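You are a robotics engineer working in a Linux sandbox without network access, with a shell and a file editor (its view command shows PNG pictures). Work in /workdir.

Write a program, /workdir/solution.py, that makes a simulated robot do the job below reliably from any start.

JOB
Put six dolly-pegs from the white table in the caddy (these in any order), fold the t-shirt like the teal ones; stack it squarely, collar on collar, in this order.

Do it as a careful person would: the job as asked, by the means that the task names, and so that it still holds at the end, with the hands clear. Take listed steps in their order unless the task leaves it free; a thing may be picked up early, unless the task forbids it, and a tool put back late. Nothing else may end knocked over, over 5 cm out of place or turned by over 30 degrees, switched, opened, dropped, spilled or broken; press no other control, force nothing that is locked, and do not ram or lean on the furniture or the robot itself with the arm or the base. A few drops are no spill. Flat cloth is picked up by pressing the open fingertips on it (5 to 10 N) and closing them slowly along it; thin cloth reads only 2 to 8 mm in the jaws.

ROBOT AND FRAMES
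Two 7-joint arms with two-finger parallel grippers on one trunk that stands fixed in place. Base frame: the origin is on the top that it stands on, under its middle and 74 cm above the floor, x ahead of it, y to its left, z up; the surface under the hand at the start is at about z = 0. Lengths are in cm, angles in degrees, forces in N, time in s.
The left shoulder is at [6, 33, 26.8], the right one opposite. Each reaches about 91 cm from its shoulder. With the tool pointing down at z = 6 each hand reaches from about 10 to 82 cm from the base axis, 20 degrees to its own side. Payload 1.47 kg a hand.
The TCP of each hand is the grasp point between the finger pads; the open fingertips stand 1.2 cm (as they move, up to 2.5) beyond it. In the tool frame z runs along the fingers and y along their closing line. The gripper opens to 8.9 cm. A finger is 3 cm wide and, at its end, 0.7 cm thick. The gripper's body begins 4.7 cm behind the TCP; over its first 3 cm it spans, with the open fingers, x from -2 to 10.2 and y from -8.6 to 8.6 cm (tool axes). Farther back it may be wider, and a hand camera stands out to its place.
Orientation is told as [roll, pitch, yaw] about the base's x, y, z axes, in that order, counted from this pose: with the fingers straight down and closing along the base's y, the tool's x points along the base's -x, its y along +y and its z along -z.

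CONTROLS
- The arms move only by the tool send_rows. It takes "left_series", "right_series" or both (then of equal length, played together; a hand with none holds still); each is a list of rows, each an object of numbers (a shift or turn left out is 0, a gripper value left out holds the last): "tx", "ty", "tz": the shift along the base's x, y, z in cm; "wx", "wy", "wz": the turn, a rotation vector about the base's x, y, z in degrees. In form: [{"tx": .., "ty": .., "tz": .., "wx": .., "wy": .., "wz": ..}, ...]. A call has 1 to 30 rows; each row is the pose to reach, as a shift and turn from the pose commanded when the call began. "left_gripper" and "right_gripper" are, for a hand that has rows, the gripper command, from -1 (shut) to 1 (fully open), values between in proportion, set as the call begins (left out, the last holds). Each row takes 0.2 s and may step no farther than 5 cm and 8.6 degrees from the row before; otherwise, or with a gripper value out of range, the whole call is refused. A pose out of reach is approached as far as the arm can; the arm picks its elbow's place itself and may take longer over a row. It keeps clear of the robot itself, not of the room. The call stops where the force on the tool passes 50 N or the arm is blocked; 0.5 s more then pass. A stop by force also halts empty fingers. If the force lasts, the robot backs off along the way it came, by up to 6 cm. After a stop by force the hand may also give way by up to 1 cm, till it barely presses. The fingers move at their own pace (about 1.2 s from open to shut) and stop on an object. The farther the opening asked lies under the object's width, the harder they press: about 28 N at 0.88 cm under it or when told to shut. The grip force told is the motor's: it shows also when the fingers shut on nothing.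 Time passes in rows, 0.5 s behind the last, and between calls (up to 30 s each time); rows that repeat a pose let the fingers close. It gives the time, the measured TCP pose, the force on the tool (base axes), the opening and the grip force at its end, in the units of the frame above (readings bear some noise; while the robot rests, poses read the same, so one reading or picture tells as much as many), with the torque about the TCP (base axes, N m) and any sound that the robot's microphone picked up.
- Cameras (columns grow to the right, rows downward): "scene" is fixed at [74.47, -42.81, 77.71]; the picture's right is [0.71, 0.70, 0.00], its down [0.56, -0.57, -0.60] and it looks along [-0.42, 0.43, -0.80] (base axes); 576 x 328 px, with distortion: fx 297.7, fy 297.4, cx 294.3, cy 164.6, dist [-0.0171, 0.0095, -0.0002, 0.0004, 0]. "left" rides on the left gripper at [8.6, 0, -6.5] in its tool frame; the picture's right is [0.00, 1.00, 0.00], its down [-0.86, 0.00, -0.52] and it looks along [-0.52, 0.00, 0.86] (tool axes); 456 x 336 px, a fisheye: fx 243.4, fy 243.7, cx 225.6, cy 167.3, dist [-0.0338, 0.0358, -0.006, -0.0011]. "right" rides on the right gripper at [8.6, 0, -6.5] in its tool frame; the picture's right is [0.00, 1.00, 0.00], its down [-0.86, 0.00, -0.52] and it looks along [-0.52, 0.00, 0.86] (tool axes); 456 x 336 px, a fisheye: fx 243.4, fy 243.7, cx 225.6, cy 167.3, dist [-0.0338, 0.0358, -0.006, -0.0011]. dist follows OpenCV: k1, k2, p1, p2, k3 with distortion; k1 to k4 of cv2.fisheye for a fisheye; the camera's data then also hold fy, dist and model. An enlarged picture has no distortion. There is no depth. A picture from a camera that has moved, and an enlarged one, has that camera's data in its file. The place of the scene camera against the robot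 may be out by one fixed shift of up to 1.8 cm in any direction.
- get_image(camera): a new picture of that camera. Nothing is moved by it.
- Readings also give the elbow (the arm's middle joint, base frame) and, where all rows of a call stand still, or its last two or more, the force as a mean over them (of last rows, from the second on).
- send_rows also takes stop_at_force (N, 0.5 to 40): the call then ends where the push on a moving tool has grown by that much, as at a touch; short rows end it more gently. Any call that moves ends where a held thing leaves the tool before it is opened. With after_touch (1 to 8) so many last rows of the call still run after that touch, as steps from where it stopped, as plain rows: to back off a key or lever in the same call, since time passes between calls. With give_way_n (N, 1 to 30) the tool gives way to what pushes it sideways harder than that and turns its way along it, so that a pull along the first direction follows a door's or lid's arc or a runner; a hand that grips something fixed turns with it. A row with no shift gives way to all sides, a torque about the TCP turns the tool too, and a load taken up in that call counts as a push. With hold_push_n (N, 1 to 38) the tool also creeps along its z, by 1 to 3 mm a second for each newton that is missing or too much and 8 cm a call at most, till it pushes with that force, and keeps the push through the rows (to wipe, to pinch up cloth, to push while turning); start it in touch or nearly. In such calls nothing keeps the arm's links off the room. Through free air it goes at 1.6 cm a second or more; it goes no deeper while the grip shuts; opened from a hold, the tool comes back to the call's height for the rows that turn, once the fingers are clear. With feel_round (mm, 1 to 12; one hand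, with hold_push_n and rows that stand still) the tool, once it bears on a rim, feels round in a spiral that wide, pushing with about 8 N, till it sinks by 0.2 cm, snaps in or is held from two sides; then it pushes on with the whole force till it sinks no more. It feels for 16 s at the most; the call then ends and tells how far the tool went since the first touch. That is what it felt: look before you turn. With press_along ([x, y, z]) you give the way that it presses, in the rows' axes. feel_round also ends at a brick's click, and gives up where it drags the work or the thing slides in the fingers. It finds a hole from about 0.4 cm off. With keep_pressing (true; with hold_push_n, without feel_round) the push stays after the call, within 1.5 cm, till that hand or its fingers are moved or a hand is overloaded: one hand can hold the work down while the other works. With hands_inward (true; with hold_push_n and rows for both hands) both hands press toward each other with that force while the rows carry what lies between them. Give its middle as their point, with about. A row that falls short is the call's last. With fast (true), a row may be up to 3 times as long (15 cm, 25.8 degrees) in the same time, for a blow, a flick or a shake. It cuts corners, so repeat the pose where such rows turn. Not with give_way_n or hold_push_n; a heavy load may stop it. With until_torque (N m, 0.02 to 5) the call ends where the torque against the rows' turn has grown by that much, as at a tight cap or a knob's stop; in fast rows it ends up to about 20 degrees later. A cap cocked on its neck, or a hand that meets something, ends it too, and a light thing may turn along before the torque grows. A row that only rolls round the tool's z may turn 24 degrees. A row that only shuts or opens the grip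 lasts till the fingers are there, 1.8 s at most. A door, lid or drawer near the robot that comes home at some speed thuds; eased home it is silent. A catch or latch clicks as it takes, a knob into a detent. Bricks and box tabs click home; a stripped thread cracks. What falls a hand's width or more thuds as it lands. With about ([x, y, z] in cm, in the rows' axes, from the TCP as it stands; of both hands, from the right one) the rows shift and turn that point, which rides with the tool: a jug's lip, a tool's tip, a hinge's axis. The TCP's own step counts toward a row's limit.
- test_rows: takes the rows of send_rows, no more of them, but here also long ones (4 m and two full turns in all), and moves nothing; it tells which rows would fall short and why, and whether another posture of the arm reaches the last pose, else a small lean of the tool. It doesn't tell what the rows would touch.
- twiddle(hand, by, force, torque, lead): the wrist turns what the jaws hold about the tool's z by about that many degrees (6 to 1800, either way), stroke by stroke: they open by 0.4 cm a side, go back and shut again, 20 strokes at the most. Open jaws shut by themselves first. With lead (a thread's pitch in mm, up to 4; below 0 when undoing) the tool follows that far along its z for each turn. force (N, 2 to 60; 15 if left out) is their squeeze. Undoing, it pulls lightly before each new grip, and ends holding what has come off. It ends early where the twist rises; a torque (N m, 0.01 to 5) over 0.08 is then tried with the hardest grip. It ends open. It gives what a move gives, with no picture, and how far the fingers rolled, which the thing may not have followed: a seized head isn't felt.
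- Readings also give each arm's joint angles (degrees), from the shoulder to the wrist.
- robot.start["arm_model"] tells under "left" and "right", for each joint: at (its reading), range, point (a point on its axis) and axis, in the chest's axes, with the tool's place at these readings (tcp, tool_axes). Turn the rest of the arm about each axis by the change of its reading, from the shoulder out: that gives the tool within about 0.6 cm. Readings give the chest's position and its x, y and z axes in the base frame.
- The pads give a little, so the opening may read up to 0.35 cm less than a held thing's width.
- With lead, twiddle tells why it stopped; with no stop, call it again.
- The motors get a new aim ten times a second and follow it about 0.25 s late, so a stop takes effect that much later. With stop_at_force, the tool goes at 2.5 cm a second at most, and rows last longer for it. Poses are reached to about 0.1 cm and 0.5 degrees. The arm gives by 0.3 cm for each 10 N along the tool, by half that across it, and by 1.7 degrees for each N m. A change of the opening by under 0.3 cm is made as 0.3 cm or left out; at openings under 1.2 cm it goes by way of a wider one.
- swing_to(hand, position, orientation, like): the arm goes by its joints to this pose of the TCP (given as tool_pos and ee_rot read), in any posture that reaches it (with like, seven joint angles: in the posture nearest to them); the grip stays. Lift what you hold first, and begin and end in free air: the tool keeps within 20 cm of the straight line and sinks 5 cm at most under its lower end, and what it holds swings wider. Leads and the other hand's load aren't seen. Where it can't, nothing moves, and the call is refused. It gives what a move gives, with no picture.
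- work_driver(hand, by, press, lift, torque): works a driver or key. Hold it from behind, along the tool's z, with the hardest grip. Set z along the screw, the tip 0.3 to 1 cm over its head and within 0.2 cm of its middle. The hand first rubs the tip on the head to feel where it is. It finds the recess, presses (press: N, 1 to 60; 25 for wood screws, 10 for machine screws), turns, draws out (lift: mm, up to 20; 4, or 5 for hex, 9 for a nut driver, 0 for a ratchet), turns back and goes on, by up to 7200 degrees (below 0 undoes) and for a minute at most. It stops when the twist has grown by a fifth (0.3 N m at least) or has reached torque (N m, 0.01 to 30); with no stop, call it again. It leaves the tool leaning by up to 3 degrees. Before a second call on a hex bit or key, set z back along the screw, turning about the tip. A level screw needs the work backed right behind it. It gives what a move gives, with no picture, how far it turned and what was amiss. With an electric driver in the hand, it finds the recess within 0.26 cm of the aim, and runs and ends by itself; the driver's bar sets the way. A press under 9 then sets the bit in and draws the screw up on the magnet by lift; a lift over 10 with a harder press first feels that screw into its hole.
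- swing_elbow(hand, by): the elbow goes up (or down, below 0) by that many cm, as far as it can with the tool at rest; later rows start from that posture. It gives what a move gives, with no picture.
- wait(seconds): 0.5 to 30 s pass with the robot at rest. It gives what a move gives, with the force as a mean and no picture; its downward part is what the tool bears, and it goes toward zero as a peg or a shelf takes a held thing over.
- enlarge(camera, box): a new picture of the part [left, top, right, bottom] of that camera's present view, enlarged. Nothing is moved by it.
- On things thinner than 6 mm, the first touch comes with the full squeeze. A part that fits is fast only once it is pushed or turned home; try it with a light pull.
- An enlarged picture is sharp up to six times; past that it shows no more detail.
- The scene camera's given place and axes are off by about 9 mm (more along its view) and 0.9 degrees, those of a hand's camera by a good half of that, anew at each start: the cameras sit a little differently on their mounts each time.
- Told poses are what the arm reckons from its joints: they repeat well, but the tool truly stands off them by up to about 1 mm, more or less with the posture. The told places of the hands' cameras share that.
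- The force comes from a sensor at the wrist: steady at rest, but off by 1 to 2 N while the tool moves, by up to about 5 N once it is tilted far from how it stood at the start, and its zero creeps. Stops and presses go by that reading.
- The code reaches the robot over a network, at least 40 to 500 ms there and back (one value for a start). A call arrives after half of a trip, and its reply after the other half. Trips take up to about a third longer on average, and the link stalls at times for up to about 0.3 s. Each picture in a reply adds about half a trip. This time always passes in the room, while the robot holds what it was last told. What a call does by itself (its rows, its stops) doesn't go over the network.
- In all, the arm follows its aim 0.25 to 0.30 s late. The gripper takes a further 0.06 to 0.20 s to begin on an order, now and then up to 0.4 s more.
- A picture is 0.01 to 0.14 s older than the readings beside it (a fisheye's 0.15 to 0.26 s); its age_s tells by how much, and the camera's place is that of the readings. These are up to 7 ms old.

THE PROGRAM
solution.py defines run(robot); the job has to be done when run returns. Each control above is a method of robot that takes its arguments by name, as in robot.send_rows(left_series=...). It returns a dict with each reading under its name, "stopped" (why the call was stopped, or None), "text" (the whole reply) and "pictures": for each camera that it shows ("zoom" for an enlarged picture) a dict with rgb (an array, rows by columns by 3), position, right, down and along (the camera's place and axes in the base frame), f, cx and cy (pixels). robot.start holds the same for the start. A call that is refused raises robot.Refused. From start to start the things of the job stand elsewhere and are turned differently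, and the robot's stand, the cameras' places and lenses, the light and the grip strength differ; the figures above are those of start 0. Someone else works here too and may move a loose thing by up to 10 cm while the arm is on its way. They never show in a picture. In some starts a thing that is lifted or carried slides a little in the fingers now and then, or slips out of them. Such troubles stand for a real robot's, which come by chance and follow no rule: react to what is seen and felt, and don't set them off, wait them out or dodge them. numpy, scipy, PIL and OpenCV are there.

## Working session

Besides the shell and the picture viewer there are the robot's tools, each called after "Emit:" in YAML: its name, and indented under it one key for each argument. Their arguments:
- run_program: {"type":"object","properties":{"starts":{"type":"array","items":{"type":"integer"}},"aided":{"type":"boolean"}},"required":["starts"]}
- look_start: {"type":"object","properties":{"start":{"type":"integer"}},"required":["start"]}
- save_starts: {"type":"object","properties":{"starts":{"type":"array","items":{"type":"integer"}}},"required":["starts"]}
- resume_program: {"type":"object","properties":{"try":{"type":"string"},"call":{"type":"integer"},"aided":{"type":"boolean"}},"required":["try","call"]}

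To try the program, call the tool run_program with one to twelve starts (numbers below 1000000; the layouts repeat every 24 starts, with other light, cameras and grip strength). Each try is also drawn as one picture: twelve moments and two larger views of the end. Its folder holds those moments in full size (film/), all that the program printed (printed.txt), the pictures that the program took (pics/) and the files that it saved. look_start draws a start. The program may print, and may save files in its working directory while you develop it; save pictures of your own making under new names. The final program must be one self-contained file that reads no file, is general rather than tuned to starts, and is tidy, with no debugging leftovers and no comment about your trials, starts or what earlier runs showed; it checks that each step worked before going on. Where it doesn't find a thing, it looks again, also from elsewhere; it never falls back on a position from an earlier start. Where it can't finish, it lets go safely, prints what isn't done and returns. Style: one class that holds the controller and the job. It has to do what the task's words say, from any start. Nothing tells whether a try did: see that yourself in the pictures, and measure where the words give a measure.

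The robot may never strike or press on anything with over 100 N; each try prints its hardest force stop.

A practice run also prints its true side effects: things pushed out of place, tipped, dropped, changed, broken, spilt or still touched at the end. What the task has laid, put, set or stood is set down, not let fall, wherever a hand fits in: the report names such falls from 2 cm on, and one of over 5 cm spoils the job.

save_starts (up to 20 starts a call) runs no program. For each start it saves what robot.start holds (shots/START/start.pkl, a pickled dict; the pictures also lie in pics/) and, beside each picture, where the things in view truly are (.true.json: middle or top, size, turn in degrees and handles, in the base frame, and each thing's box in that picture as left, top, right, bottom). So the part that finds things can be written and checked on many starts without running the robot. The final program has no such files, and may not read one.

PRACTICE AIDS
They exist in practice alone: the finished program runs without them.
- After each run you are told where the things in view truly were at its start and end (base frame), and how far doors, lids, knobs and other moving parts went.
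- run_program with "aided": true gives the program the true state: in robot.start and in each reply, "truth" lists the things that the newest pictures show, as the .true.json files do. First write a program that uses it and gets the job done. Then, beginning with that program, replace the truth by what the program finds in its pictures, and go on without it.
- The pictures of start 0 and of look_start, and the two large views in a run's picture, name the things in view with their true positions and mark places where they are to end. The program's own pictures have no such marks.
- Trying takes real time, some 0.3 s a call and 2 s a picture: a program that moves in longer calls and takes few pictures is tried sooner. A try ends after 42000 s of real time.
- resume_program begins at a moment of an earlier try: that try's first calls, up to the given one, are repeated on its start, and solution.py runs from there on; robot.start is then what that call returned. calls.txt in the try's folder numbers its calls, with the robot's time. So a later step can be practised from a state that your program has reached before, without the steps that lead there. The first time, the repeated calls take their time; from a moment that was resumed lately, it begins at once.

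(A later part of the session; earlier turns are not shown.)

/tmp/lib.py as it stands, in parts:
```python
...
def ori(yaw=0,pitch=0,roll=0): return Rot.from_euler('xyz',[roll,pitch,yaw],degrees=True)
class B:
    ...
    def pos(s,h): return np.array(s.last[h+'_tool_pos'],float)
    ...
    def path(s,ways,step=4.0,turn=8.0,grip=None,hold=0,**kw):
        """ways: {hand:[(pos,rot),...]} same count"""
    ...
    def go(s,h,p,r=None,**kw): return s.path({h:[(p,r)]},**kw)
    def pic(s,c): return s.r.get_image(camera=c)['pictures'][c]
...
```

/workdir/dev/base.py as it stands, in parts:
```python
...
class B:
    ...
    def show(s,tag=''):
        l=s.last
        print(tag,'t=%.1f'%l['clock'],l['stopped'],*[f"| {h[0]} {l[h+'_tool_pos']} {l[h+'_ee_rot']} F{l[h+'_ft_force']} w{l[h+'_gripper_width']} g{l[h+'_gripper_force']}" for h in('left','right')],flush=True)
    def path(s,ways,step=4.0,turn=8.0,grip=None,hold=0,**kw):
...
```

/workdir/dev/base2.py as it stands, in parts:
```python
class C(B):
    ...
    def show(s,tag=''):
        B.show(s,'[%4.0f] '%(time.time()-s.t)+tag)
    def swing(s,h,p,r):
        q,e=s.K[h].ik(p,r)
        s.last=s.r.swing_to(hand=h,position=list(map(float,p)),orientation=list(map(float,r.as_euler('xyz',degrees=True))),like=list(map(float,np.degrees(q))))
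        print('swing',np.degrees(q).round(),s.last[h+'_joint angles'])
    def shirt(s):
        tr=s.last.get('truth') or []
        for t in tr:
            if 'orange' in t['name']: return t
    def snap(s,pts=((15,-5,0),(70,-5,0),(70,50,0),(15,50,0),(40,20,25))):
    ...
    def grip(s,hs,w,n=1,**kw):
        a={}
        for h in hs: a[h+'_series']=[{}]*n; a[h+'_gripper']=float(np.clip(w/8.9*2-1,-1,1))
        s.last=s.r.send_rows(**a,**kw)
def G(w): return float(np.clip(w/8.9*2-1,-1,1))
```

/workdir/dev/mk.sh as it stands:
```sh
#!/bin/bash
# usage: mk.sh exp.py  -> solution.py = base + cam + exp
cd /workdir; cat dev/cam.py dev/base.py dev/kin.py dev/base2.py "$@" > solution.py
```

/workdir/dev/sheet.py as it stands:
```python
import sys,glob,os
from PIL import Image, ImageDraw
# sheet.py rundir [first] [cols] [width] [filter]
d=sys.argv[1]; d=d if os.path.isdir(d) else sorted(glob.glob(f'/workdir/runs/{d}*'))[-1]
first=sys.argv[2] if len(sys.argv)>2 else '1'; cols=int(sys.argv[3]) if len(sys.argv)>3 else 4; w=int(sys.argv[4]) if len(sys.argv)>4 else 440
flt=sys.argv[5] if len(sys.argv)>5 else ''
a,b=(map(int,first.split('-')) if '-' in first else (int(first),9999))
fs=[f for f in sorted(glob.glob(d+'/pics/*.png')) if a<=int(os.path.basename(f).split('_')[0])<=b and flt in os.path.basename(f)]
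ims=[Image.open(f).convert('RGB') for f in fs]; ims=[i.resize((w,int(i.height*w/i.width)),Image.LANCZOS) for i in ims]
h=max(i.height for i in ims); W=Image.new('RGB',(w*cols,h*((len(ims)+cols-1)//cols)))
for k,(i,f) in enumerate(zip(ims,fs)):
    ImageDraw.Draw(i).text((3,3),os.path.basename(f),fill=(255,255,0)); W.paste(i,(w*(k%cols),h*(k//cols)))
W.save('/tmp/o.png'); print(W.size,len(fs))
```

View /tmp/o.png

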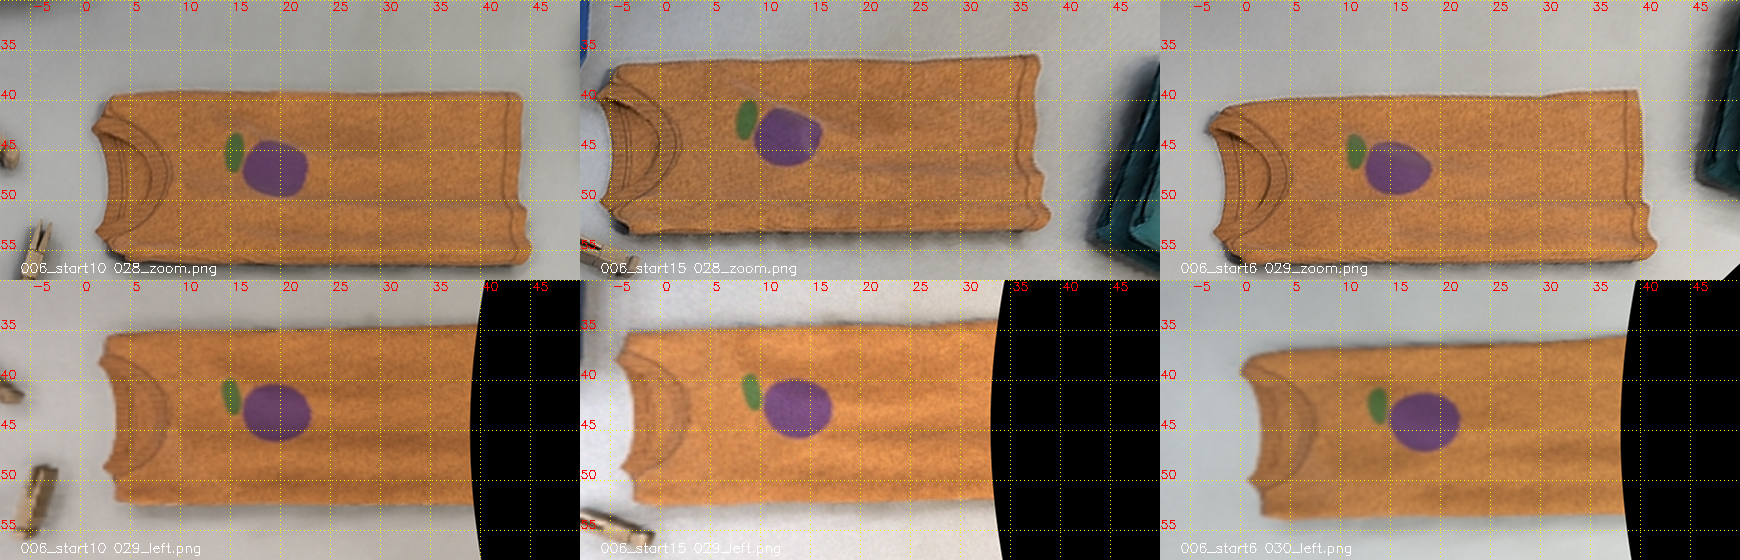

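```bash
cd /workdir; cat >> dev/base2.py <<'E'
import builtins
_log=open('log.txt','w')
def print(*a,**k):
    k.pop('flush',None); builtins.print(*a,file=_log,flush=True,**k)
def U(ang): return np.array([np.cos(np.radians(ang)),np.sin(np.radians(ang))])
E
cat > dev/e4.py <<'E'
def run(robot):
    b=C(robot); L,R='left','right'
    T=b.shirt(); oc=np.array(T['own_corners'])[:,:2]; neck=np.array(T['neck'][:2]); hem=(oc[0]+oc[1])/2
    a=(hem-neck)/np.linalg.norm(hem-neck); l=np.array([-a[1],a[0]]); yaw=np.degrees(np.arctan2(a[1],a[0]))
    var={45.79:0,50.56:1,38.99:2,45.8:3,45.4:4,53.78:5}[robot.start['left_tool_pos'][0]]
    off=10.1
    S=neck+a*3.2-l*off; H=hem-a*2.0-l*off
    b.swing(L,[45,neck[1]+38,28],ori(180)); b.last=robot.get_image(camera=L)|{k:v for k,v in b.last.items() if k not in('truth','pictures')}
    pile=max([t for t in b.last['truth'] if 'teal' in t['name']],key=lambda t:t['centre'][2]); print(pile)
    b.go(L,[*(H+[-8,8]),20],ori(180+yaw)); b.swing(R,[*(S+[5,-12]),20],ori(180+yaw))
    b.path({L:[([*H,8],None),([*H,3.3],None)],R:[([*S,8],None),([*S,3.3],None)]},grip=G(3)); b.show('above')
    b.grip([L,R],3,n=2,hold_push_n=7); b.show('press')
    b.grip([L,R],0,n=2,hold_push_n=7); b.show('shut')
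    D=np.linalg.norm(H-S)+0.5; M=(H+S)/2
    def pose(m,ang,h,tilt=0):
        d=U(ang); r=ori(180+ang)
        return ([*(m+d*D/2),h+2.5],r),([*(m-d*D/2),h+2.5],r)
    def mv(ps,**k):
        ps=[pose(*p) for p in ps]; b.path({L:[p[0] for p in ps],R:[p[1] for p in ps]},**k)
    yc=M[1]+off
    mv([(M+[0,2],yaw,10),(M+[2,4],yaw+25,24),(np.array([50,yc]),90,36.5)],hold=1,grip=-1); b.show('hang')
    pts=[(50,34.8),(34,20),(53.5,1)] if var%2==0 else [(50,34.8),(33,20),(33,18.5),(53,1)]
    mv([(np.array([x,yc]),90,h) for x,h in pts],step=3); b.show('lay')
    b.grip([L,R],3,n=1); 
    b.path({L:[(b.pos(L)+[1,0,5],None),(b.pos(L)+[0,0,25],None),([47,yc,28],ori(180))],R:[(b.pos(R)+[1,0,5],None),(b.pos(R)+[0,0,25],None),([40,-25,30],ori(180))]}); b.show('up'); b.pic(L)
    r=robot.get_image(camera=L); T=[t for t in r['truth'] if 'orange' in t['name']][0]; print(T)
    oc=np.array(T['own_corners'])[:,:2]; neck=np.array(T['neck'][:2]); hem=(oc[0]+oc[1])/2
    mid=np.array([neck[0],(neck[1]-1.3+hem[1])/2])
    w=[3,3,5,5,7,4][var]
    b.path({L:[([*mid,10],ori(180)),([*mid,3.6],None)]},grip=G(w))
    b.grip([L],w,n=2,hold_push_n=7); b.show('press')
    b.grip([L],0,n=2,hold_push_n=7); b.show('shut'); b.pic(L)
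    pts=((25,0,0),(60,0,0),(60,75,0),(25,75,0),(40,20,25))
    b.go(L,[*mid,10],step=2,grip=-1); b.show('lift'); b.snap(pts); b.pic(L)
    b.go(L,[*mid,30],step=3); b.show('lift'); b.snap(pts); b.pic(L)
    py=(pile['yaw']-90+90)%180-90; pc=np.array(pile['centre'][:2]); pa=U(py); top=pile['foot_top_z'][1]
    hang=22.4-w/2
    def at(u,h,tilt=0): return ([*(pc+pa*u),top+h+2.5],ori(90+py))
    b.path({L:[at(-11.5,hang+2)]},hold=1); b.show('over'); b.snap(pts); b.pic(L)
    b.path({L:[at(-9.5,hang-.5),at(1,hang-11)]},step=3); b.show('half'); b.snap(pts); b.pic(L)
    b.path({L:[at(11.4-w/2+1,1.2)]},step=3); b.show('down'); b.snap(pts); b.pic(L)
    b.grip([L],3,n=1)
    b.path({L:[(b.pos(L)+[*pa,5],None),([*(pc+[3,0]),28],ori(180))]}); b.grip([L],8.9); b.show('up'); b.snap(pts); b.pic(L)
    robot.enlarge(camera=L,box=[110,0,350,240])
E
dev/mk.sh dev/e4.py
```

```text
(no output)
```

Emit:
run_program:
  starts: [10,15,6,5,20,16]
  aided: true

```text
start 10: the program ran to its end; ended at 60 s after 38 calls; force stops 0; side effects: none; picture: runs/007_start10/film.png
truly, at the start (base frame, cm): dolly-peg middle [40.8, -10.0, 0.8], turned -34.0 degrees; caddy top [17.8, -8.4, 0.4], turned -75.0 degrees; dolly-peg middle [59.5, -23.7, 0.8], turned 148.0 degrees; dolly-peg middle [53.3, -4.9, 0.8], turned -108.0 degrees; dolly-peg middle [32.3, -21.9, 0.8], turned -50.0 degrees; dolly-peg middle [52.8, -14.9, 0.8], turned 158.0 degrees; dolly-peg middle [44.9, -26.9, 0.8], turned -92.0 degrees; small orange t-shirt middle [40.4, 25.0, 0.2], its own corners (two of the hem, then the upper outer ends) [[63.7, 8.6, 0.2], [63.3, 41.9, 0.2], [28.6, 50.1, 0.3], [29.3, -0.4, 0.3]], the middle of its top edge [20.1, 24.7, 0.2], 100% lying open; caddy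 middle [17.8, -8.4, 2.5], turned -75.0 degrees
truly, at the end (base frame, cm): dolly-peg middle [40.8, -10.0, 0.8], turned -34.0 degrees; caddy top [17.8, -8.4, 0.4], turned -75.0 degrees; dolly-peg middle [59.5, -23.7, 0.8], turned 148.0 degrees; dolly-peg middle [53.3, -4.9, 0.8], turned -108.0 degrees; dolly-peg middle [32.3, -21.9, 0.8], turned -50.0 degrees; dolly-peg middle [52.8, -14.9, 0.8], turned 158.0 degrees; dolly-peg middle [44.9, -26.9, 0.8], turned -92.0 degrees; small orange t-shirt middle [31.9, 62.9, 6.2], its own corners (two of the hem, then the upper outer ends) [[32.9, 57.2, 4.3], [31.9, 59.3, 4.3], [23.1, 65.7, 2.8], [27.0, 52.5, 3.7]], the middle of its top edge [20.9, 66.7, 6.4], 28% lying open; folded teal t-shirt middle [35.4, 64.8, 3.1], turned 100.0 degrees; folded teal t-shirt middle [34.3, 63.6, 1.0], turned 97.0 degrees; caddy middle [17.8, -8.4, 2.5], turned -75.0 degrees

start 15: the program ran to its end; ended at 63 s after 38 calls; force stops 0; side effects: none; picture: runs/007_start15/film.png
truly, at the start (base frame, cm): dolly-peg middle [60.3, -28.8, 0.8], turned -86.0 degrees; caddy top [32.2, -15.2, 0.4], turned 87.0 degrees; dolly-peg middle [54.8, -4.5, 0.8], turned -20.0 degrees; dolly-peg middle [20.7, -38.3, 0.8], turned 157.0 degrees; dolly-peg middle [46.1, -23.2, 0.8], turned 0.0 degrees; dolly-peg middle [53.1, -34.3, 0.8], turned 9.0 degrees; dolly-peg middle [34.8, -40.2, 0.8], turned 81.0 degrees; small orange t-shirt middle [45.4, 19.0, 0.2], its own corners (two of the hem, then the upper outer ends) [[68.5, 2.3, 0.2], [68.6, 35.6, 0.2], [33.9, 44.2, 0.3], [33.9, -6.2, 0.3]], the middle of its top edge [25.1, 19.0, 0.2], 100% lying open; caddy middle [32.2, -15.2, 2.5], turned 87.0 degrees
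truly, at the end (base frame, cm): dolly-peg middle [60.3, -28.8, 0.8], turned -86.0 degrees; caddy top [32.2, -15.2, 0.4], turned 87.0 degrees; dolly-peg middle [55.0, -4.5, 0.8], turned -24.0 degrees; dolly-peg middle [20.7, -38.3, 0.8], turned 157.0 degrees; dolly-peg middle [46.1, -23.2, 0.8], turned 0.0 degrees; dolly-peg middle [53.1, -34.3, 0.8], turned 9.0 degrees; dolly-peg middle [34.8, -40.2, 0.8], turned 81.0 degrees; small orange t-shirt middle [45.2, 59.0, 6.1], its own corners (two of the hem, then the upper outer ends) [[40.9, 51.2, 4.5], [40.3, 63.2, 4.3], [37.2, 64.2, 4.3], [35.3, 50.7, 0.1]], the middle of its top edge [40.5, 68.3, 7.5], 27% lying open; folded teal t-shirt middle [46.6, 58.1, 3.1], turned 70.0 degrees; folded teal t-shirt middle [45.7, 57.8, 1.0], turned 68.0 degrees; caddy middle [32.2, -15.2, 2.5], turned 87.0 degrees

start 6: the program ran to its end; ended at 78 s after 38 calls; force stops 0; side effects: none; picture: runs/007_start6/film.png
truly, at the start (base frame, cm): dolly-peg middle [46.3, -32.3, 0.8], turned -93.0 degrees; caddy top [25.1, -29.2, 0.4], turned 94.0 degrees; dolly-peg middle [54.6, -13.1, 0.8], turned -83.0 degrees; dolly-peg middle [22.9, -14.5, 0.8], turned -42.0 degrees; dolly-peg middle [48.3, -23.2, 0.8], turned -134.0 degrees; dolly-peg middle [16.6, -6.0, 0.8], turned 41.0 degrees; dolly-peg middle [10.1, -18.5, 0.8], turned -45.0 degrees; small orange t-shirt middle [38.4, 24.0, 0.2], its own corners (two of the hem, then the upper outer ends) [[61.1, 6.8, 0.2], [62.0, 40.0, 0.2], [27.6, 49.5, 0.3], [26.3, -0.9, 0.3]], the middle of its top edge [18.1, 24.5, 0.2], 100% lying open; caddy middle [25.1, -29.2, 2.5], turned 94.0 degrees
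truly, at the end (base frame, cm): dolly-peg middle [46.3, -32.3, 0.8], turned -93.0 degrees; caddy top [25.1, -29.2, 0.4], turned 94.0 degrees; dolly-peg middle [54.6, -13.1, 0.8], turned -83.0 degrees; dolly-peg middle [22.9, -14.5, 0.8], turned -42.0 degrees; dolly-peg middle [48.3, -23.2, 0.8], turned -134.0 degrees; dolly-peg middle [16.6, -6.0, 0.8], turned 41.0 degrees; dolly-peg middle [10.1, -18.5, 0.8], turned -45.0 degrees; small orange t-shirt middle [36.5, 61.9, 6.5], its own corners (two of the hem, then the upper outer ends) [[29.4, 52.9, 2.3], [35.6, 60.2, 4.3], [30.2, 60.6, 4.3], [27.0, 55.8, 3.7]], the middle of its top edge [29.4, 65.3, 7.0], 22% lying open; folded teal t-shirt middle [37.8, 62.5, 3.1], turned 78.0 degrees; folded teal t-shirt middle [36.8, 62.6, 1.0], turned 75.0 degrees; caddy middle [25.1, -29.2, 2.5], turned 94.0 degrees

start 5: the program ran to its end; ended at 68 s after 38 calls; force stops 0; side effects: none; picture: runs/007_start5/film.png
truly, at the start (base frame, cm): dolly-peg middle [10.7, 1.3, 0.8], turned 99.0 degrees; caddy top [43.7, -31.2, 0.4], turned 162.0 degrees; dolly-peg middle [47.8, -8.4, 0.8], turned -87.0 degrees; dolly-peg middle [39.3, -15.9, 0.8], turned 91.0 degrees; dolly-peg middle [50.6, -13.9, 0.8], turned 123.0 degrees; dolly-peg middle [57.4, -23.5, 0.8], turned 168.0 degrees; dolly-peg middle [19.2, -23.8, 0.8], turned 147.0 degrees; small orange t-shirt middle [40.4, 24.0, 0.2], its own corners (two of the hem, then the upper outer ends) [[63.5, 7.3, 0.2], [63.6, 40.6, 0.2], [28.9, 49.2, 0.3], [28.9, -1.2, 0.3]], the middle of its top edge [20.1, 24.0, 0.2], 100% lying open; caddy middle [43.7, -31.2, 2.5], turned 162.0 degrees
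truly, at the end (base frame, cm): dolly-peg middle [10.7, 1.3, 0.8], turned 99.0 degrees; caddy top [43.7, -31.2, 0.4], turned 162.0 degrees; dolly-peg middle [47.8, -8.4, 0.8], turned -87.0 degrees; dolly-peg middle [39.3, -15.9, 0.8], turned 91.0 degrees; dolly-peg middle [50.6, -13.9, 0.8], turned 123.0 degrees; dolly-peg middle [57.4, -23.5, 0.8], turned 168.0 degrees; dolly-peg middle [19.2, -23.8, 0.8], turned 147.0 degrees; small orange t-shirt middle [44.7, 22.2, 0.7], its own corners (two of the hem, then the upper outer ends) [[50.7, 44.9, 0.2], [40.5, 44.9, 0.2], [48.7, 11.1, 0.1], [41.1, 11.2, 0.5]], the middle of its top edge [44.4, 2.3, 0.2], 58% lying open; folded teal t-shirt middle [49.2, 63.3, 3.1], turned 123.0 degrees; folded teal t-shirt middle [48.7, 62.7, 1.0], turned 120.0 degrees; caddy middle [43.7, -31.2, 2.5], turned 162.0 degrees

start 20: the program ran to its end; ended at 69 s after 38 calls; force stops 0; side effects: none; picture: runs/007_start20/film.png
truly, at the start (base frame, cm): dolly-peg middle [52.2, -31.2, 0.8], turned 91.0 degrees; caddy top [38.7, -16.1, 0.4], turned -179.0 degrees; dolly-peg middle [8.9, -11.1, 0.8], turned 172.0 degrees; dolly-peg middle [53.3, -23.1, 0.8], turned -115.0 degrees; dolly-peg middle [65.6, -23.0, 0.8], turned -111.0 degrees; dolly-peg middle [52.5, -36.3, 0.8], turned 114.0 degrees; dolly-peg middle [63.6, -6.8, 0.8], turned 24.0 degrees; small orange t-shirt middle [45.4, 19.0, 0.2], its own corners (two of the hem, then the upper outer ends) [[68.5, 2.3, 0.2], [68.6, 35.6, 0.2], [33.9, 44.2, 0.3], [33.9, -6.2, 0.3]], the middle of its top edge [25.1, 19.0, 0.2], 100% lying open; caddy middle [38.7, -16.1, 2.5], turned -179.0 degrees
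truly, at the end (base frame, cm): dolly-peg middle [52.2, -31.2, 0.8], turned 91.0 degrees; caddy top [38.7, -16.1, 0.4], turned -179.0 degrees; dolly-peg middle [8.9, -11.1, 0.8], turned 172.0 degrees; dolly-peg middle [53.3, -23.1, 0.8], turned -115.0 degrees; dolly-peg middle [65.6, -23.0, 0.8], turned -111.0 degrees; dolly-peg middle [52.5, -36.3, 0.8], turned 114.0 degrees; dolly-peg middle [63.6, -6.8, 0.8], turned 24.0 degrees; small orange t-shirt middle [47.4, 60.2, 6.0], its own corners (two of the hem, then the upper outer ends) [[46.5, 49.2, 4.1], [40.8, 63.1, 5.1], [44.2, 61.0, 6.6], [37.2, 50.4, 0.4]], the middle of its top edge [39.0, 62.4, 4.3], 26% lying open; folded teal t-shirt middle [48.6, 59.8, 3.1], turned 92.0 degrees; folded teal t-shirt middle [47.6, 59.3, 1.0], turned 89.0 degrees; caddy middle [38.7, -16.1, 2.5], turned -179.0 degrees

start 16: the program ran to its end; ended at 60 s after 38 calls; force stops 0; side effects: none; picture: runs/007_start16/film.png
truly, at the start (base frame, cm): dolly-peg middle [56.9, -24.2, 0.8], turned 99.0 degrees; caddy top [23.0, -33.0, 0.4], turned 109.0 degrees; dolly-peg middle [20.4, -16.8, 0.8], turned -105.0 degrees; dolly-peg middle [53.0, -35.4, 0.8], turned -29.0 degrees; dolly-peg middle [41.6, -23.9, 0.8], turned -161.0 degrees; dolly-peg middle [68.4, -10.6, 0.8], turned -127.0 degrees; dolly-peg middle [68.8, -27.3, 0.8], turned 36.0 degrees; small orange t-shirt middle [39.7, 18.6, 0.2], its own corners (two of the hem, then the upper outer ends) [[63.2, 2.5, 0.2], [62.5, 35.8, 0.2], [27.6, 43.5, 0.3], [28.8, -6.9, 0.3]], the middle of its top edge [19.4, 18.1, 0.2], 100% lying open; caddy middle [23.0, -33.0, 2.5], turned 109.0 degrees
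truly, at the end (base frame, cm): dolly-peg middle [56.9, -24.2, 0.8], turned 99.0 degrees; caddy top [23.0, -33.0, 0.4], turned 109.0 degrees; dolly-peg middle [20.4, -16.8, 0.8], turned -105.0 degrees; dolly-peg middle [53.0, -35.4, 0.8], turned -29.0 degrees; dolly-peg middle [41.6, -23.9, 0.8], turned -161.0 degrees; dolly-peg middle [68.4, -10.6, 0.8], turned -127.0 degrees; dolly-peg middle [68.8, -27.3, 0.8], turned 36.0 degrees; small orange t-shirt middle [44.5, 16.7, 0.7], its own corners (two of the hem, then the upper outer ends) [[48.4, 39.5, 0.2], [40.6, 39.5, 0.2], [47.8, 6.6, 0.1], [41.2, 5.7, 0.5]], the middle of its top edge [44.2, -3.2, 0.2], 57% lying open; folded teal t-shirt middle [46.8, 61.5, 3.1], turned 117.0 degrees; folded teal t-shirt middle [46.1, 61.0, 1.0], turned 114.0 degrees; caddy middle [23.0, -33.0, 2.5], turned 109.0 degrees
```

```bash
cd /workdir; ls runs/007_start10; for s in 10 15 6 5 20 16; do echo == $s; grep -E "shut|hang|press|lay|down|over" runs/007_start$s/log.txt | sed -E 's/\[-?[0-9.]+, -?[0-9.]+, -?[0-9.]+\] F/F/g' | cut -c1-200; done; python3 dev/sheet.py 007_start10 15 4 440
```

```text
calls.txt
film
film.png
log.txt
pics
printed.txt
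solution.py
== 10
[  34] press t=14.1 None | l [61.67, 15.11, 2.79] F[-0.7, 0.4, 2.0] w2.99 g0.2 | r [23.43, 14.61, 2.74] F[-0.4, 0.3, 1.0] w2.99 g0.1
[ 208] shut t=20.0 None | l [61.79, 15.1, 2.75] F[0.0, 0.6, 6.0] w0.32 g12.2 | r [23.52, 14.77, 2.66] F[0.3, 0.2, 7.0] w0.41 g7.5
[ 308] hang t=24.2 None | l [49.77, 44.39, 38.56] F[-0.1, -1.1, -0.4] w0.27 g10.9 | r [49.93, 5.56, 38.56] F[0.1, 0.5, 0.1] w0.41 g7.1
[ 383] lay t=28.8 None | l [53.62, 44.33, 3.5] F[-0.3, -0.6, 0.8] w0.27 g11.4 | r [53.49, 5.56, 3.49] F[-0.3, 0.8, -0.4] w0.41 g7.1
[ 429] press t=38.5 None | l [44.51, 23.37, 3.06] F[-0.3, -0.4, 0.7] w2.99 g0.3 | r [39.96, -24.97, 29.99] F[0.2, 0.3, 0.1] w2.99 g0.0
[ 456] shut t=40.7 None | l [44.66, 23.39, 2.83] F[0.1, 0.5, 6.9] w0.24 g27.5 | r [39.96, -24.97, 29.99] F[0.0, 0.3, 0.3] w2.99 g0.0
[ 547] over t=48.3 None | l [24.1, 62.79, 29.58] F[0.0, 0.0, -0.8] w0.24 g28.1 | r [39.96, -24.98, 29.98] F[0.0, 0.1, -0.1] w2.99 g0.0
[ 612] down t=52.6 None | l [46.28, 66.67, 7.88] F[-0.4, -0.9, 0.7] w0.24 g28.0 | r [39.96, -24.99, 29.98] F[-0.3, 0.3, -0.1] w2.99 g0.0
== 15
[  51] press t=14.0 None | l [66.61, 8.87, 2.83] F[-0.7, 0.5, 1.4] w2.96 g0.0 | r [28.33, 8.95, 2.84] F[-0.2, -0.4, 3.6] w2.99 g0.2
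[ 229] shut t=19.8 None | l [66.74, 8.8, 2.78] F[-0.5, 0.1, 7.5] w0.37 g27.2 | r [28.43, 9.03, 2.83] F[0.9, -0.8, 7.0] w0.44 g8.1
[ 342] hang t=24.0 None | l [49.8, 38.39, 38.43] F[0.2, -1.4, -0.7] w0.31 g27.3 | r [49.88, -0.53, 38.52] F[0.1, 1.8, -0.5] w0.41 g8.3
[ 404] lay t=28.3 None | l [53.13, 38.33, 3.61] F[-0.9, -0.7, 2.6] w0.31 g28.0 | r [52.99, -0.39, 3.58] F[-0.7, 1.4, 0.4] w0.41 g7.3
[ 456] press t=38.5 None | l [44.37, 17.92, 3.07] F[0.1, 0.1, 0.2] w2.99 g0.1 | r [39.99, -25.06, 30.04] F[-0.1, 0.0, -0.1] w2.99 g0.0
[ 538] shut t=44.2 None | l [44.57, 17.88, 2.78] F[0.4, 1.3, 5.8] w0.27 g11.4 | r [39.99, -25.06, 30.04] F[0.0, -0.1, 0.1] w2.99 g0.0
[ 612] over t=51.6 None | l [35.8, 62.01, 29.61] F[0.2, 0.3, -1.0] w0.24 g10.4 | r [39.99, -25.05, 30.04] F[0.1, -0.1, 0.1] w2.99 g0.1
[ 655] down t=55.6 None | l [56.82, 54.34, 7.97] F[-0.3, 0.9, 0.3] w0.24 g10.6 | r [39.98, -25.06, 30.04] F[0.2, -0.4, 0.1] w2.99 g0.2
== 6
[  48] press t=15.7 None | l [59.29, 13.26, 2.81] F[0.0, -0.4, 1.1] w3.0 g0.0 | r [21.02, 14.29, 2.79] F[0.0, -0.1, 1.5] w2.96 g0.1
[ 242] shut t=21.8 None | l [59.46, 13.15, 2.74] F[-0.4, -0.7, 7.3] w0.41 g27.3 | r [21.15, 14.49, 2.75] F[-0.2, -0.1, 6.9] w0.41 g9.6
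[ 411] hang t=26.4 None | l [49.82, 43.46, 38.54] F[0.2, -1.2, -0.2] w0.37 g28.1 | r [49.92, 4.39, 38.57] F[0.0, 1.6, -0.5] w0.41 g9.0
[ 566] lay t=32.0 None | l [53.42, 43.35, 3.47] F[0.3, -0.7, 1.4] w0.37 g28.3 | r [53.47, 4.52, 3.5] F[0.2, 1.1, 0.5] w0.41 g8.7
[ 625] press t=44.1 None | l [44.6, 22.54, 3.09] F[0.2, -0.1, 0.7] w4.96 g0.6 | r [39.99, -24.97, 29.92] F[0.2, 0.8, 0.1] w3.0 g0.1
[ 689] shut t=50.2 None | l [44.7, 22.46, 2.77] F[-0.9, -0.9, 6.9] w0.44 g5.5 | r [39.99, -24.97, 29.92] F[0.1, 0.5, -0.1] w3.0 g0.2
[ 813] over t=61.3 None | l [26.58, 64.91, 28.59] F[0.3, -0.5, -0.5] w0.41 g5.5 | r [39.99, -24.96, 29.92] F[0.3, 0.8, -0.1] w3.0 g0.0
[ 893] down t=68.1 None | l [47.48, 60.34, 7.94] F[-0.3, -0.5, 0.6] w0.41 g5.1 | r [40.0, -24.97, 29.92] F[0.1, 0.6, 0.1] w3.0 g0.0
== 5
[  42] press t=16.0 None | l [61.61, 13.87, 2.79] F[-0.7, 0.5, 2.6] w2.99 g0.0 | r [23.26, 13.92, 2.76] F[0.1, -0.2, 0.8] w3.03 g0.0
[ 128] shut t=18.9 None | l [61.75, 13.88, 2.76] F[-1.3, 1.8, 8.2] w0.41 g25.1 | r [23.31, 14.13, 2.68] F[0.2, -0.5, 6.8] w0.37 g24.8
[ 286] hang t=24.2 None | l [49.87, 43.23, 38.53] F[-0.3, -1.0, -0.2] w0.37 g25.3 | r [49.91, 4.44, 38.54] F[0.1, 1.2, -0.3] w0.31 g24.8
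[ 373] lay t=28.8 None | l [53.09, 43.36, 3.57] F[-0.9, -0.6, 2.6] w0.37 g24.9 | r [53.12, 4.6, 3.59] F[-0.1, 1.2, 0.2] w0.31 g25.1
[ 429] press t=39.9 None | l [44.38, 22.96, 3.05] F[-0.1, 0.1, 0.2] w4.96 g0.1 | r [40.08, -24.98, 29.95] F[0.2, 0.2, 0.1] w3.03 g0.1
[ 444] shut t=42.0 None | l [44.42, 22.95, 2.69] F[-0.6, 0.5, 2.4] w0.0 g18.8 | r [40.07, -24.99, 29.95] F[0.0, 0.1, -0.1] w3.03 g0.1
[ 467] over t=51.4 None | l [39.6, 57.05, 28.61] F[-0.2, 0.1, -0.1] w0.0 g18.2 | r [40.08, -24.98, 29.95] F[0.0, 0.4, 0.0] w3.03 g0.0
[ 476] down t=58.1 None | l [57.52, 68.73, 7.87] F[0.0, 0.5, -0.1] w0.0 g18.5 | r [40.07, -24.99, 29.95] F[0.1, 0.1, 0.0] w3.03 g0.1
== 20
[  42] press t=15.1 None | l [66.53, 8.87, 2.81] F[-0.6, 0.1, 1.2] w2.99 g0.0 | r [28.29, 8.92, 2.81] F[-0.1, 0.1, 0.5] w2.99 g0.1
[ 250] shut t=21.1 None | l [66.68, 8.8, 2.72] F[-0.4, 0.2, 6.8] w0.35 g9.7 | r [28.43, 9.02, 2.71] F[1.1, -0.6, 6.7] w0.35 g28.0
[ 362] hang t=25.4 None | l [49.83, 38.36, 38.49] F[0.1, -1.2, -0.3] w0.29 g7.6 | r [49.85, -0.49, 38.45] F[-0.1, 1.4, -0.6] w0.32 g28.4
[ 429] lay t=30.1 None | l [53.51, 38.4, 3.49] F[-0.3, -1.4, 1.2] w0.29 g7.5 | r [53.58, -0.43, 3.59] F[0.0, 1.0, 0.0] w0.32 g27.5
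[ 470] press t=40.6 None | l [44.55, 17.57, 3.04] F[-0.5, 0.0, 0.0] w6.99 g0.1 | r [39.95, -24.98, 30.0] F[0.0, 0.1, -0.1] w3.04 g0.1
[ 517] shut t=43.9 None | l [44.7, 17.51, 2.76] F[-0.5, 0.4, 8.2] w0.35 g28.1 | r [39.94, -24.98, 30.0] F[-0.1, 0.2, 0.0] w3.04 g0.1
[ 640] over t=53.1 None | l [37.16, 59.43, 27.63] F[-0.2, -0.1, -0.8] w0.35 g27.8 | r [39.95, -24.97, 30.0] F[0.0, 0.1, -0.1] w3.04 g0.1
[ 711] down t=59.3 None | l [57.5, 60.12, 7.94] F[-1.1, 0.0, 0.2] w0.35 g28.3 | r [39.95, -24.99, 30.0] F[0.0, 0.2, -0.1] w3.04 g0.1
== 16
[  37] press t=13.0 None | l [61.06, 9.09, 2.8] F[-0.5, 0.5, 2.4] w2.97 g0.5 | r [22.84, 8.08, 2.7] F[0.0, -0.1, 0.7] w3.0 g0.0
[ 222] shut t=18.9 None | l [61.18, 9.06, 2.74] F[-0.6, 0.7, 7.4] w0.43 g21.9 | r [22.99, 8.24, 2.61] F[0.4, -0.4, 7.0] w0.43 g5.6
[ 343] hang t=23.7 None | l [49.89, 37.89, 38.51] F[0.1, -0.9, -0.1] w0.41 g21.2 | r [49.85, -0.91, 38.48] F[-0.1, 1.3, -0.2] w0.41 g6.4
[ 413] lay t=29.0 None | l [52.91, 38.04, 3.53] F[0.1, -0.9, 0.5] w0.41 g22.1 | r [53.01, -0.74, 3.57] F[-0.3, 1.2, -0.2] w0.41 g5.5
[ 449] press t=39.3 None | l [44.2, 17.51, 3.0] F[0.0, 0.2, 0.3] w4.0 g0.2 | r [40.01, -24.99, 29.99] F[0.3, 0.2, 0.1] w3.0 g0.0
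[ 462] shut t=41.0 None | l [44.32, 17.46, 2.66] F[-1.5, 1.1, 7.1] w0.0 g17.7 | r [40.01, -24.99, 29.99] F[0.4, 0.0, 0.2] w3.0 g0.1
[ 480] over t=48.7 None | l [36.52, 56.24, 29.06] F[-0.3, -0.1, 0.1] w0.0 g18.1 | r [40.01, -24.97, 29.99] F[0.1, 0.2, 0.0] w3.0 g0.0
[ 488] down t=53.4 None | l [56.04, 66.22, 7.85] F[0.1, 0.8, -0.3] w0.0 g17.8 | r [40.0, -24.99, 29.99] F[0.3, 0.3, 0.0] w3.0 g0.1
(1760, 1760) 16
```

View /tmp/o.png

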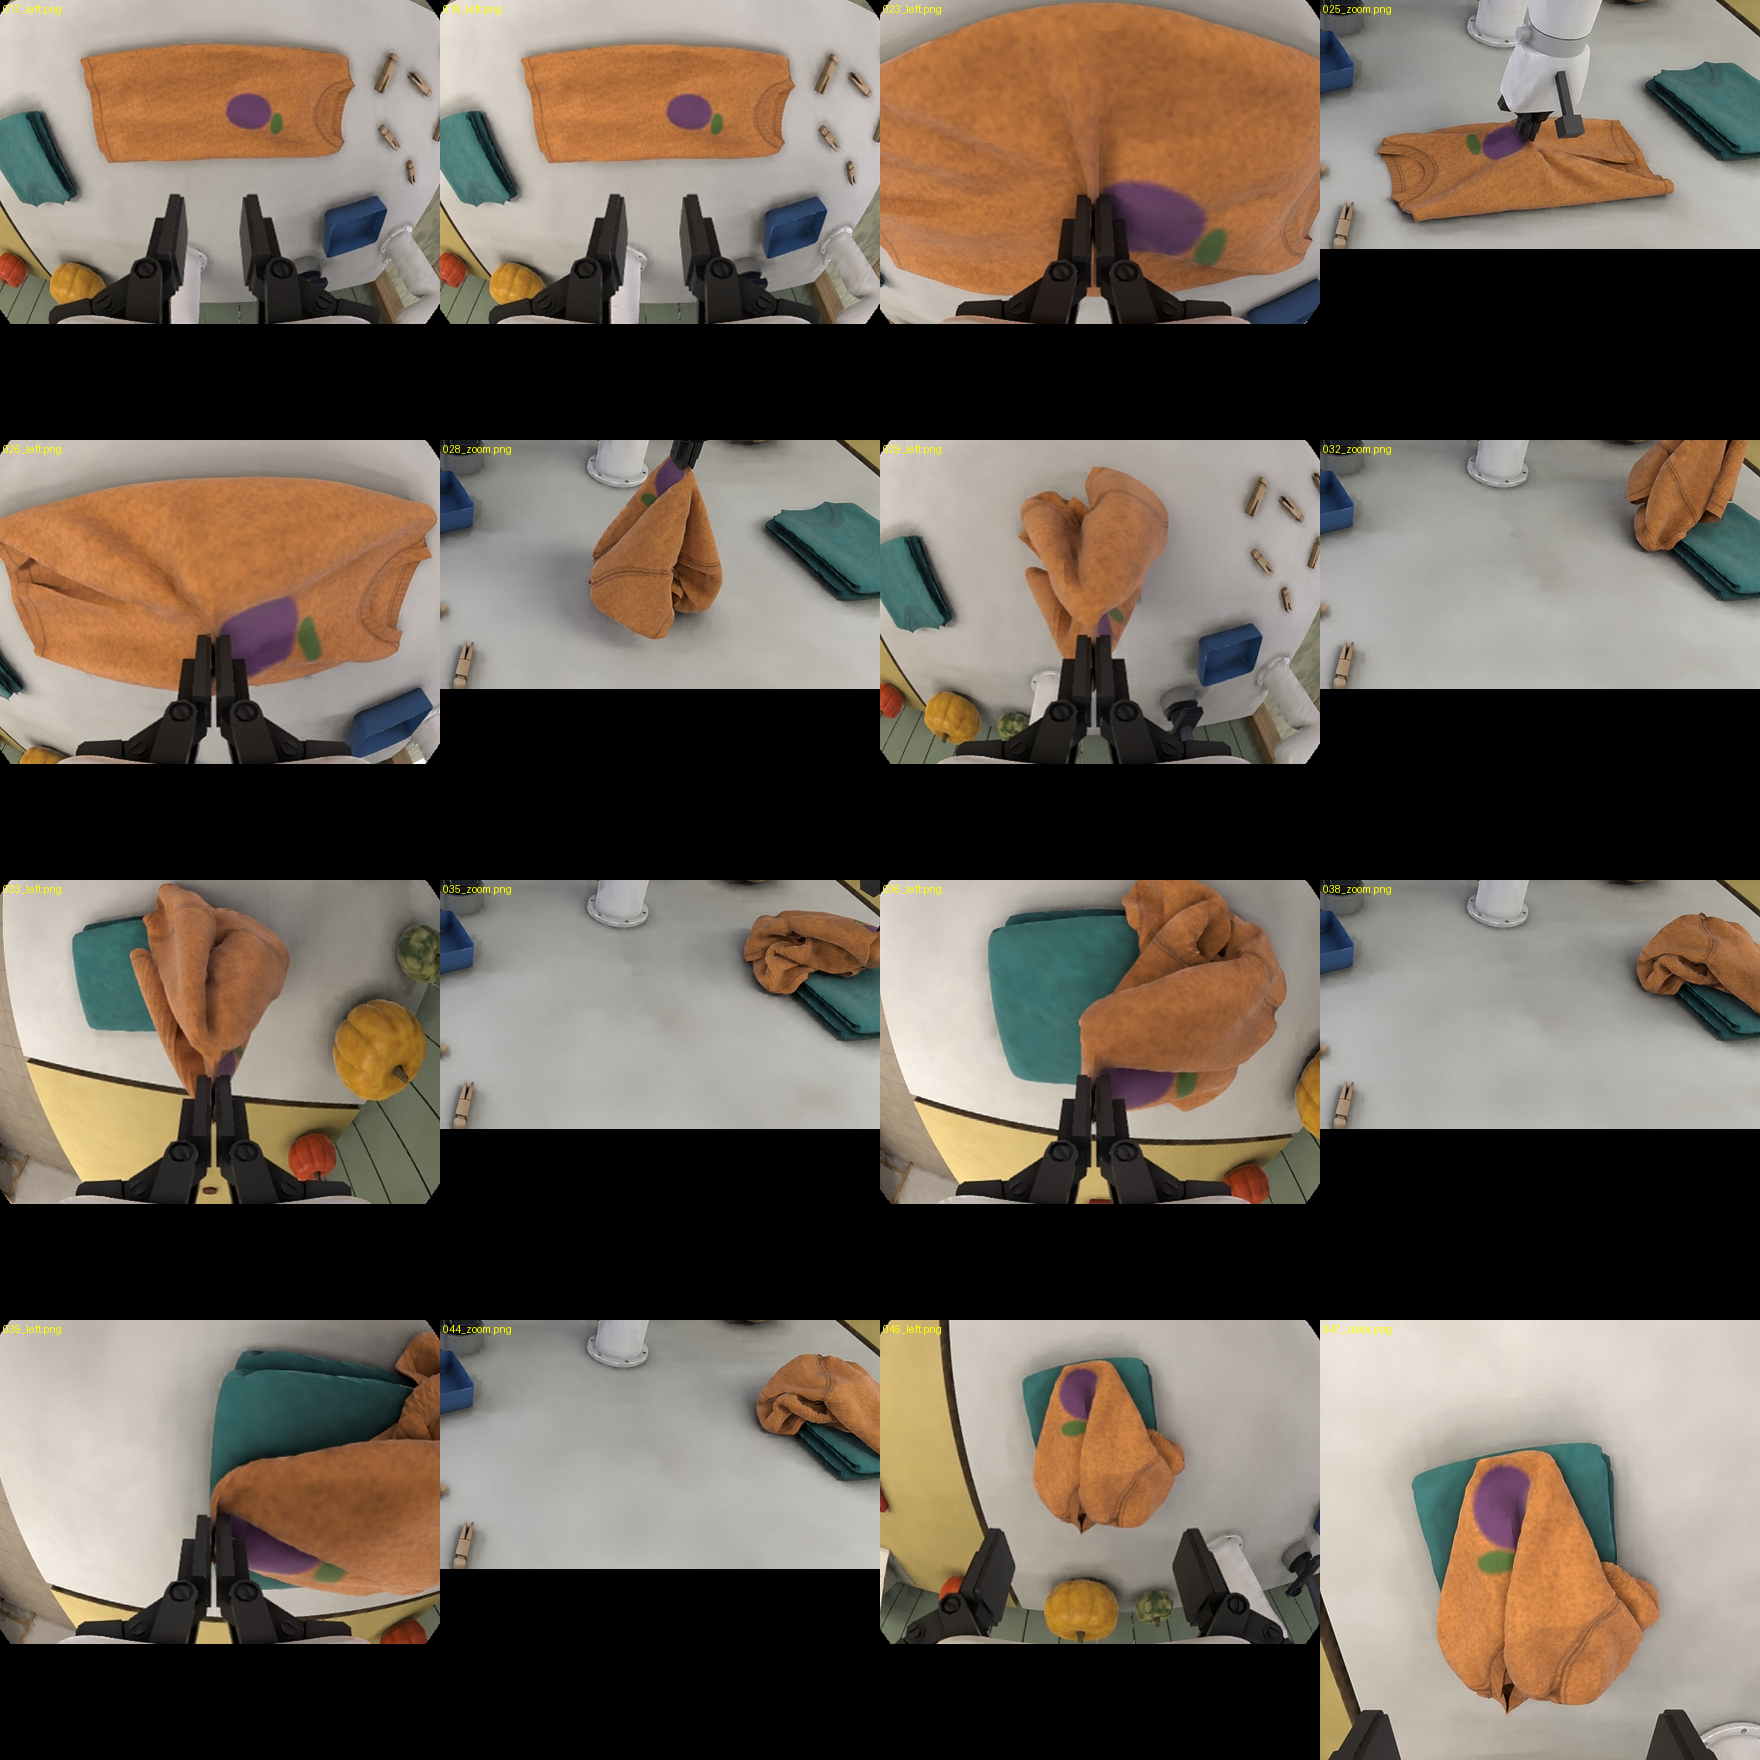

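```bash
cd /workdir; cat >> dev/base2.py <<'E'
L,R='left','right'
def tool(tip,yaw,lean=0,lean_dir=0):
    """pose with the fingertips at tip, the wrist leaning toward lean_dir"""
    ax=np.r_[U(lean_dir+90),0]; r=Rot.from_rotvec(ax*np.radians(lean))*ori(yaw)
    return np.array(tip,float)+r.apply([0,0,2.5]),r
def pinch(b,hs,w,f=7):
    for i in range(4):
        b.grip(hs,w,n=3,hold_push_n=f,press_along=[0,0,-1]); b.show('press')
        if min(b.last[h+'_ft_force'][2] for h in hs)>f*.6: break
    b.grip(hs,0,n=2,hold_push_n=f,press_along=[0,0,-1]); b.show('shut')
def truth(b,name,cam=L):
    r=b.r.get_image(camera=cam); return [t for t in r['truth'] if name in t['name']]
def axes(T):
    oc=np.array(T['own_corners'])[:,:2]; neck=np.array(T['neck'][:2]); hem=(oc[0]+oc[1])/2
    a=(hem-neck)/np.linalg.norm(hem-neck); return neck,hem,a,np.array([-a[1],a[0]]),np.degrees(np.arctan2(a[1],a[0]))
def op1(b,th=45,off=10.0):
    neck,hem,a,l,yaw=axes(b.r.start['truth'][[t['name'] for t in b.r.start['truth']].index('small orange t-shirt')])
    S=neck+a*3.2-l*off; H=hem-a*2.0-l*off; Cc=(neck+hem)/2+[0,-1]
    b.swing(L,[45,neck[1]+38,28],ori(180)); pile=max(truth(b,'teal'),key=lambda t:t['centre'][2]); print(pile)
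    b.go(L,[*(H+[-8,8]),20],ori(180+yaw)); b.swing(R,[*(S+[5,-12]),20],ori(180+yaw))
    b.path({L:[([*H,8],None),([*H,3.1],None)],R:[([*S,8],None),([*S,3.1],None)]},grip=G(3)); pinch(b,[L,R],3)
    D=np.linalg.norm(H-S)+0.5; M=(H+S)/2
    def mv(ps,**k):
        b.path({L:[tool([*(m+U(g)*D/2),h],180+g) for m,g,h in ps],R:[tool([*(m-U(g)*D/2),h],180+g) for m,g,h in ps]},**k)
    v=U(th-90); F=Cc+v*9
    mv([(M+[0,2],yaw,10),(M+[0,4],yaw+20,24),(F-3.5*v,th,36.5)],hold=1,grip=-1); b.show('hang')
    mv([(F+v*u,th,h) for u,h in [(-3.5,34.8),(-19.5,20),(0,1)]],step=3); b.show('lay')
    b.grip([L,R],3,n=1)
    b.path({L:[(b.pos(L)+[*v,5],None),(b.pos(L)+[0,0,20],None),([*(Cc+5*v),30],ori(90+th))],R:[(b.pos(R)+[*v,5],None),(b.pos(R)+[0,0,25],None),([40,-25,30],ori(90+th))]}); b.show('up')
    return pile,Cc
def pairpose(m,g,h,D,lean):
    n=U(g+90)
    return tool([*(m+n*D/2),h],g-90,lean,g+90),tool([*(m-n*D/2),h],g+90,lean,g-90)
def pairmove(b,ps,D,lean,**k):
    ps=[pairpose(*p,D,lean) for p in ps]; b.path({L:[p[0] for p in ps],R:[p[1] for p in ps]},**k)
E
cat > dev/e5.py <<'E'
def run(robot):
    b=C(robot)
    var={45.79:0,50.56:1,38.99:2,45.8:3,45.4:4,53.78:5,45.97:6,49.15:7}[robot.start['left_tool_pos'][0]]
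    pile,Cc=op1(b)
    T=truth(b,'orange')[0]; print(T); neck,hem,a,l,yaw=axes(T)
    yaw=45; a=U(yaw); mid=neck+a*22.3
    D=[15,15,16,16,17,15,16,17][var]; lean=[15,10,15,10,15,20,5,10][var]; w=[3,4,3,4,3,3,3,4][var]
    pl,pr=pairpose(mid,yaw,15,D+10,lean); b.swing(L,*pl); b.go(R,*pr)
    pairmove(b,[(mid,yaw,8),(mid,yaw,1.0)],D,lean,grip=G(w)); b.show('above'); pinch(b,[L,R],w)
    pts=((20,0,0),(65,0,0),(65,50,0),(20,50,0),(40,20,25)); b.snap(pts)
    P=Cc+[0,-2]
    pairmove(b,[(mid,yaw,10),(mid,yaw,24),(P-[11.5,0],0,24)],D+.3,lean,step=3,hold=1); b.show('hang'); b.snap(pts); b.pic(L)
    pairmove(b,[(P-[10,0],0,21),(P+[11,0],0,1.8)],D+.3,lean,step=3); b.show('lay')
    b.grip([L,R],3,n=1)
    b.path({L:[(b.pos(L)+[1,1,5],None),(b.pos(L)+[0,8,20],None),([P[0],P[1]+5,30],ori(270))],R:[(b.pos(R)+[1,-1,5],None),(b.pos(R)+[0,-8,20],None),([40,-25,30],None)]},grip=G(3)); b.show('up')
    b.go(L,[P[0]+4,P[1],26],ori(180),grip=1); b.snap(pts)
    T=truth(b,'orange')[0]; print(T); neck=np.array(T['neck'][:2])
    py=pile['yaw']%180-90; pc=np.array(pile['centre'][:2]); pa=U(py); pl=U(py+90); top=pile['foot_top_z'][1]
    pts=((25,20,0),(60,20,0),(60,75,0),(25,75,0),(40,50,25))
    def look(t): b.show(t); b.snap(pts); b.pic(L)
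    fold=neck+[22,0]
    if var in(0,1,2,3):   # fold edge, hanging
        w=[4,6,8,6][var]; c=fold-[w/2-1,0]
        b.path({L:[tool([*c,8],90),tool([*c,1.3],90)]},grip=G(w)); pinch(b,[L],w)
        b.path({L:[tool([*(c-[3,0]),10],90)]},step=2); look('lift')
        b.path({L:[tool([*(c-[10,0]),28],90)]},step=3); look('lift')
        hang=23-w/2
        at=lambda u,h,ln=0: tool([*(pc+pa*u),top+h],90+py,ln,py)
        b.path({L:[at(-11.5,hang+2)]},hold=1); look('over')
        ln=35 if var==3 else 0
        b.path({L:[at(-9.5,hang-.5),at(1,hang-11,ln/2),at(12.4-w/2,1.5,ln)]},step=3); look('down')
    elif var in(4,5):     # side edge
        w=[6,8][var-4]; c=neck+[10.5,9.5-(w/2-1)]
        b.path({L:[tool([*c,8],180),tool([*c,1.3],180)]},grip=G(w)); pinch(b,[L],w)
        b.path({L:[tool([*(c-[0,3]),10],180)]},step=2); look('lift')
        b.path({L:[tool([*(c-[0,8]),24],180)]},step=3); look('lift')
        hang=19-w/2
        at=lambda u,h,ln=0: tool([*(pc+pl*u),top+h],180+py,ln,py+90)
        b.path({L:[at(-9.5,hang+2)]},hold=1); look('over')
        b.path({L:[at(-7.5,hang-.5),at(10.4-w/2,1.5)]},step=3); look('down')
    elif var==6:          # collar edge
        w=8; c=neck+[w/2-1.5,0]
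        b.path({L:[tool([*c,8],90),tool([*c,1.3],90)]},grip=G(w)); pinch(b,[L],w)
        b.path({L:[tool([*(c+[3,0]),10],90)]},step=2); look('lift')
        b.path({L:[tool([*(c+[10,0]),28],90)]},step=3); look('lift')
        hang=22-w/2
        at=lambda u,h,ln=0: tool([*(pc-pa*u),top+h],90+py,ln,py)
        b.path({L:[at(-11.5,hang+2)]},hold=1); look('over')
        b.path({L:[at(-9.5,hang-.5),at(11.4-w/2,1.5)]},step=3); look('down')
    else:                 # push the pile
        s=pc+pl*13
        b.path({L:[tool([*s,12],90+py),tool([*s,-0.7],90+py)]},grip=1); look('beside')
        for k in (8,14,20):
            b.path({L:[tool([*(s-pl*k),-0.7],90+py)]},step=1.5); look('pushed')
        b.path({L:[tool([*(s-pl*18),-0.7],90+py),tool([*(s-pl*18),20],90+py)]}); print(truth(b,'teal'))
        return
    b.grip([L],3.5,n=1)
    b.path({L:[(b.pos(L)+[0,0,5],None),([*(pc+[3,0]),24],ori(180))]}); b.grip([L],8.9); look('up')
    robot.enlarge(camera=L,box=[110,0,350,240])
E
dev/mk.sh dev/e5.py
```

```text
(no output)
```

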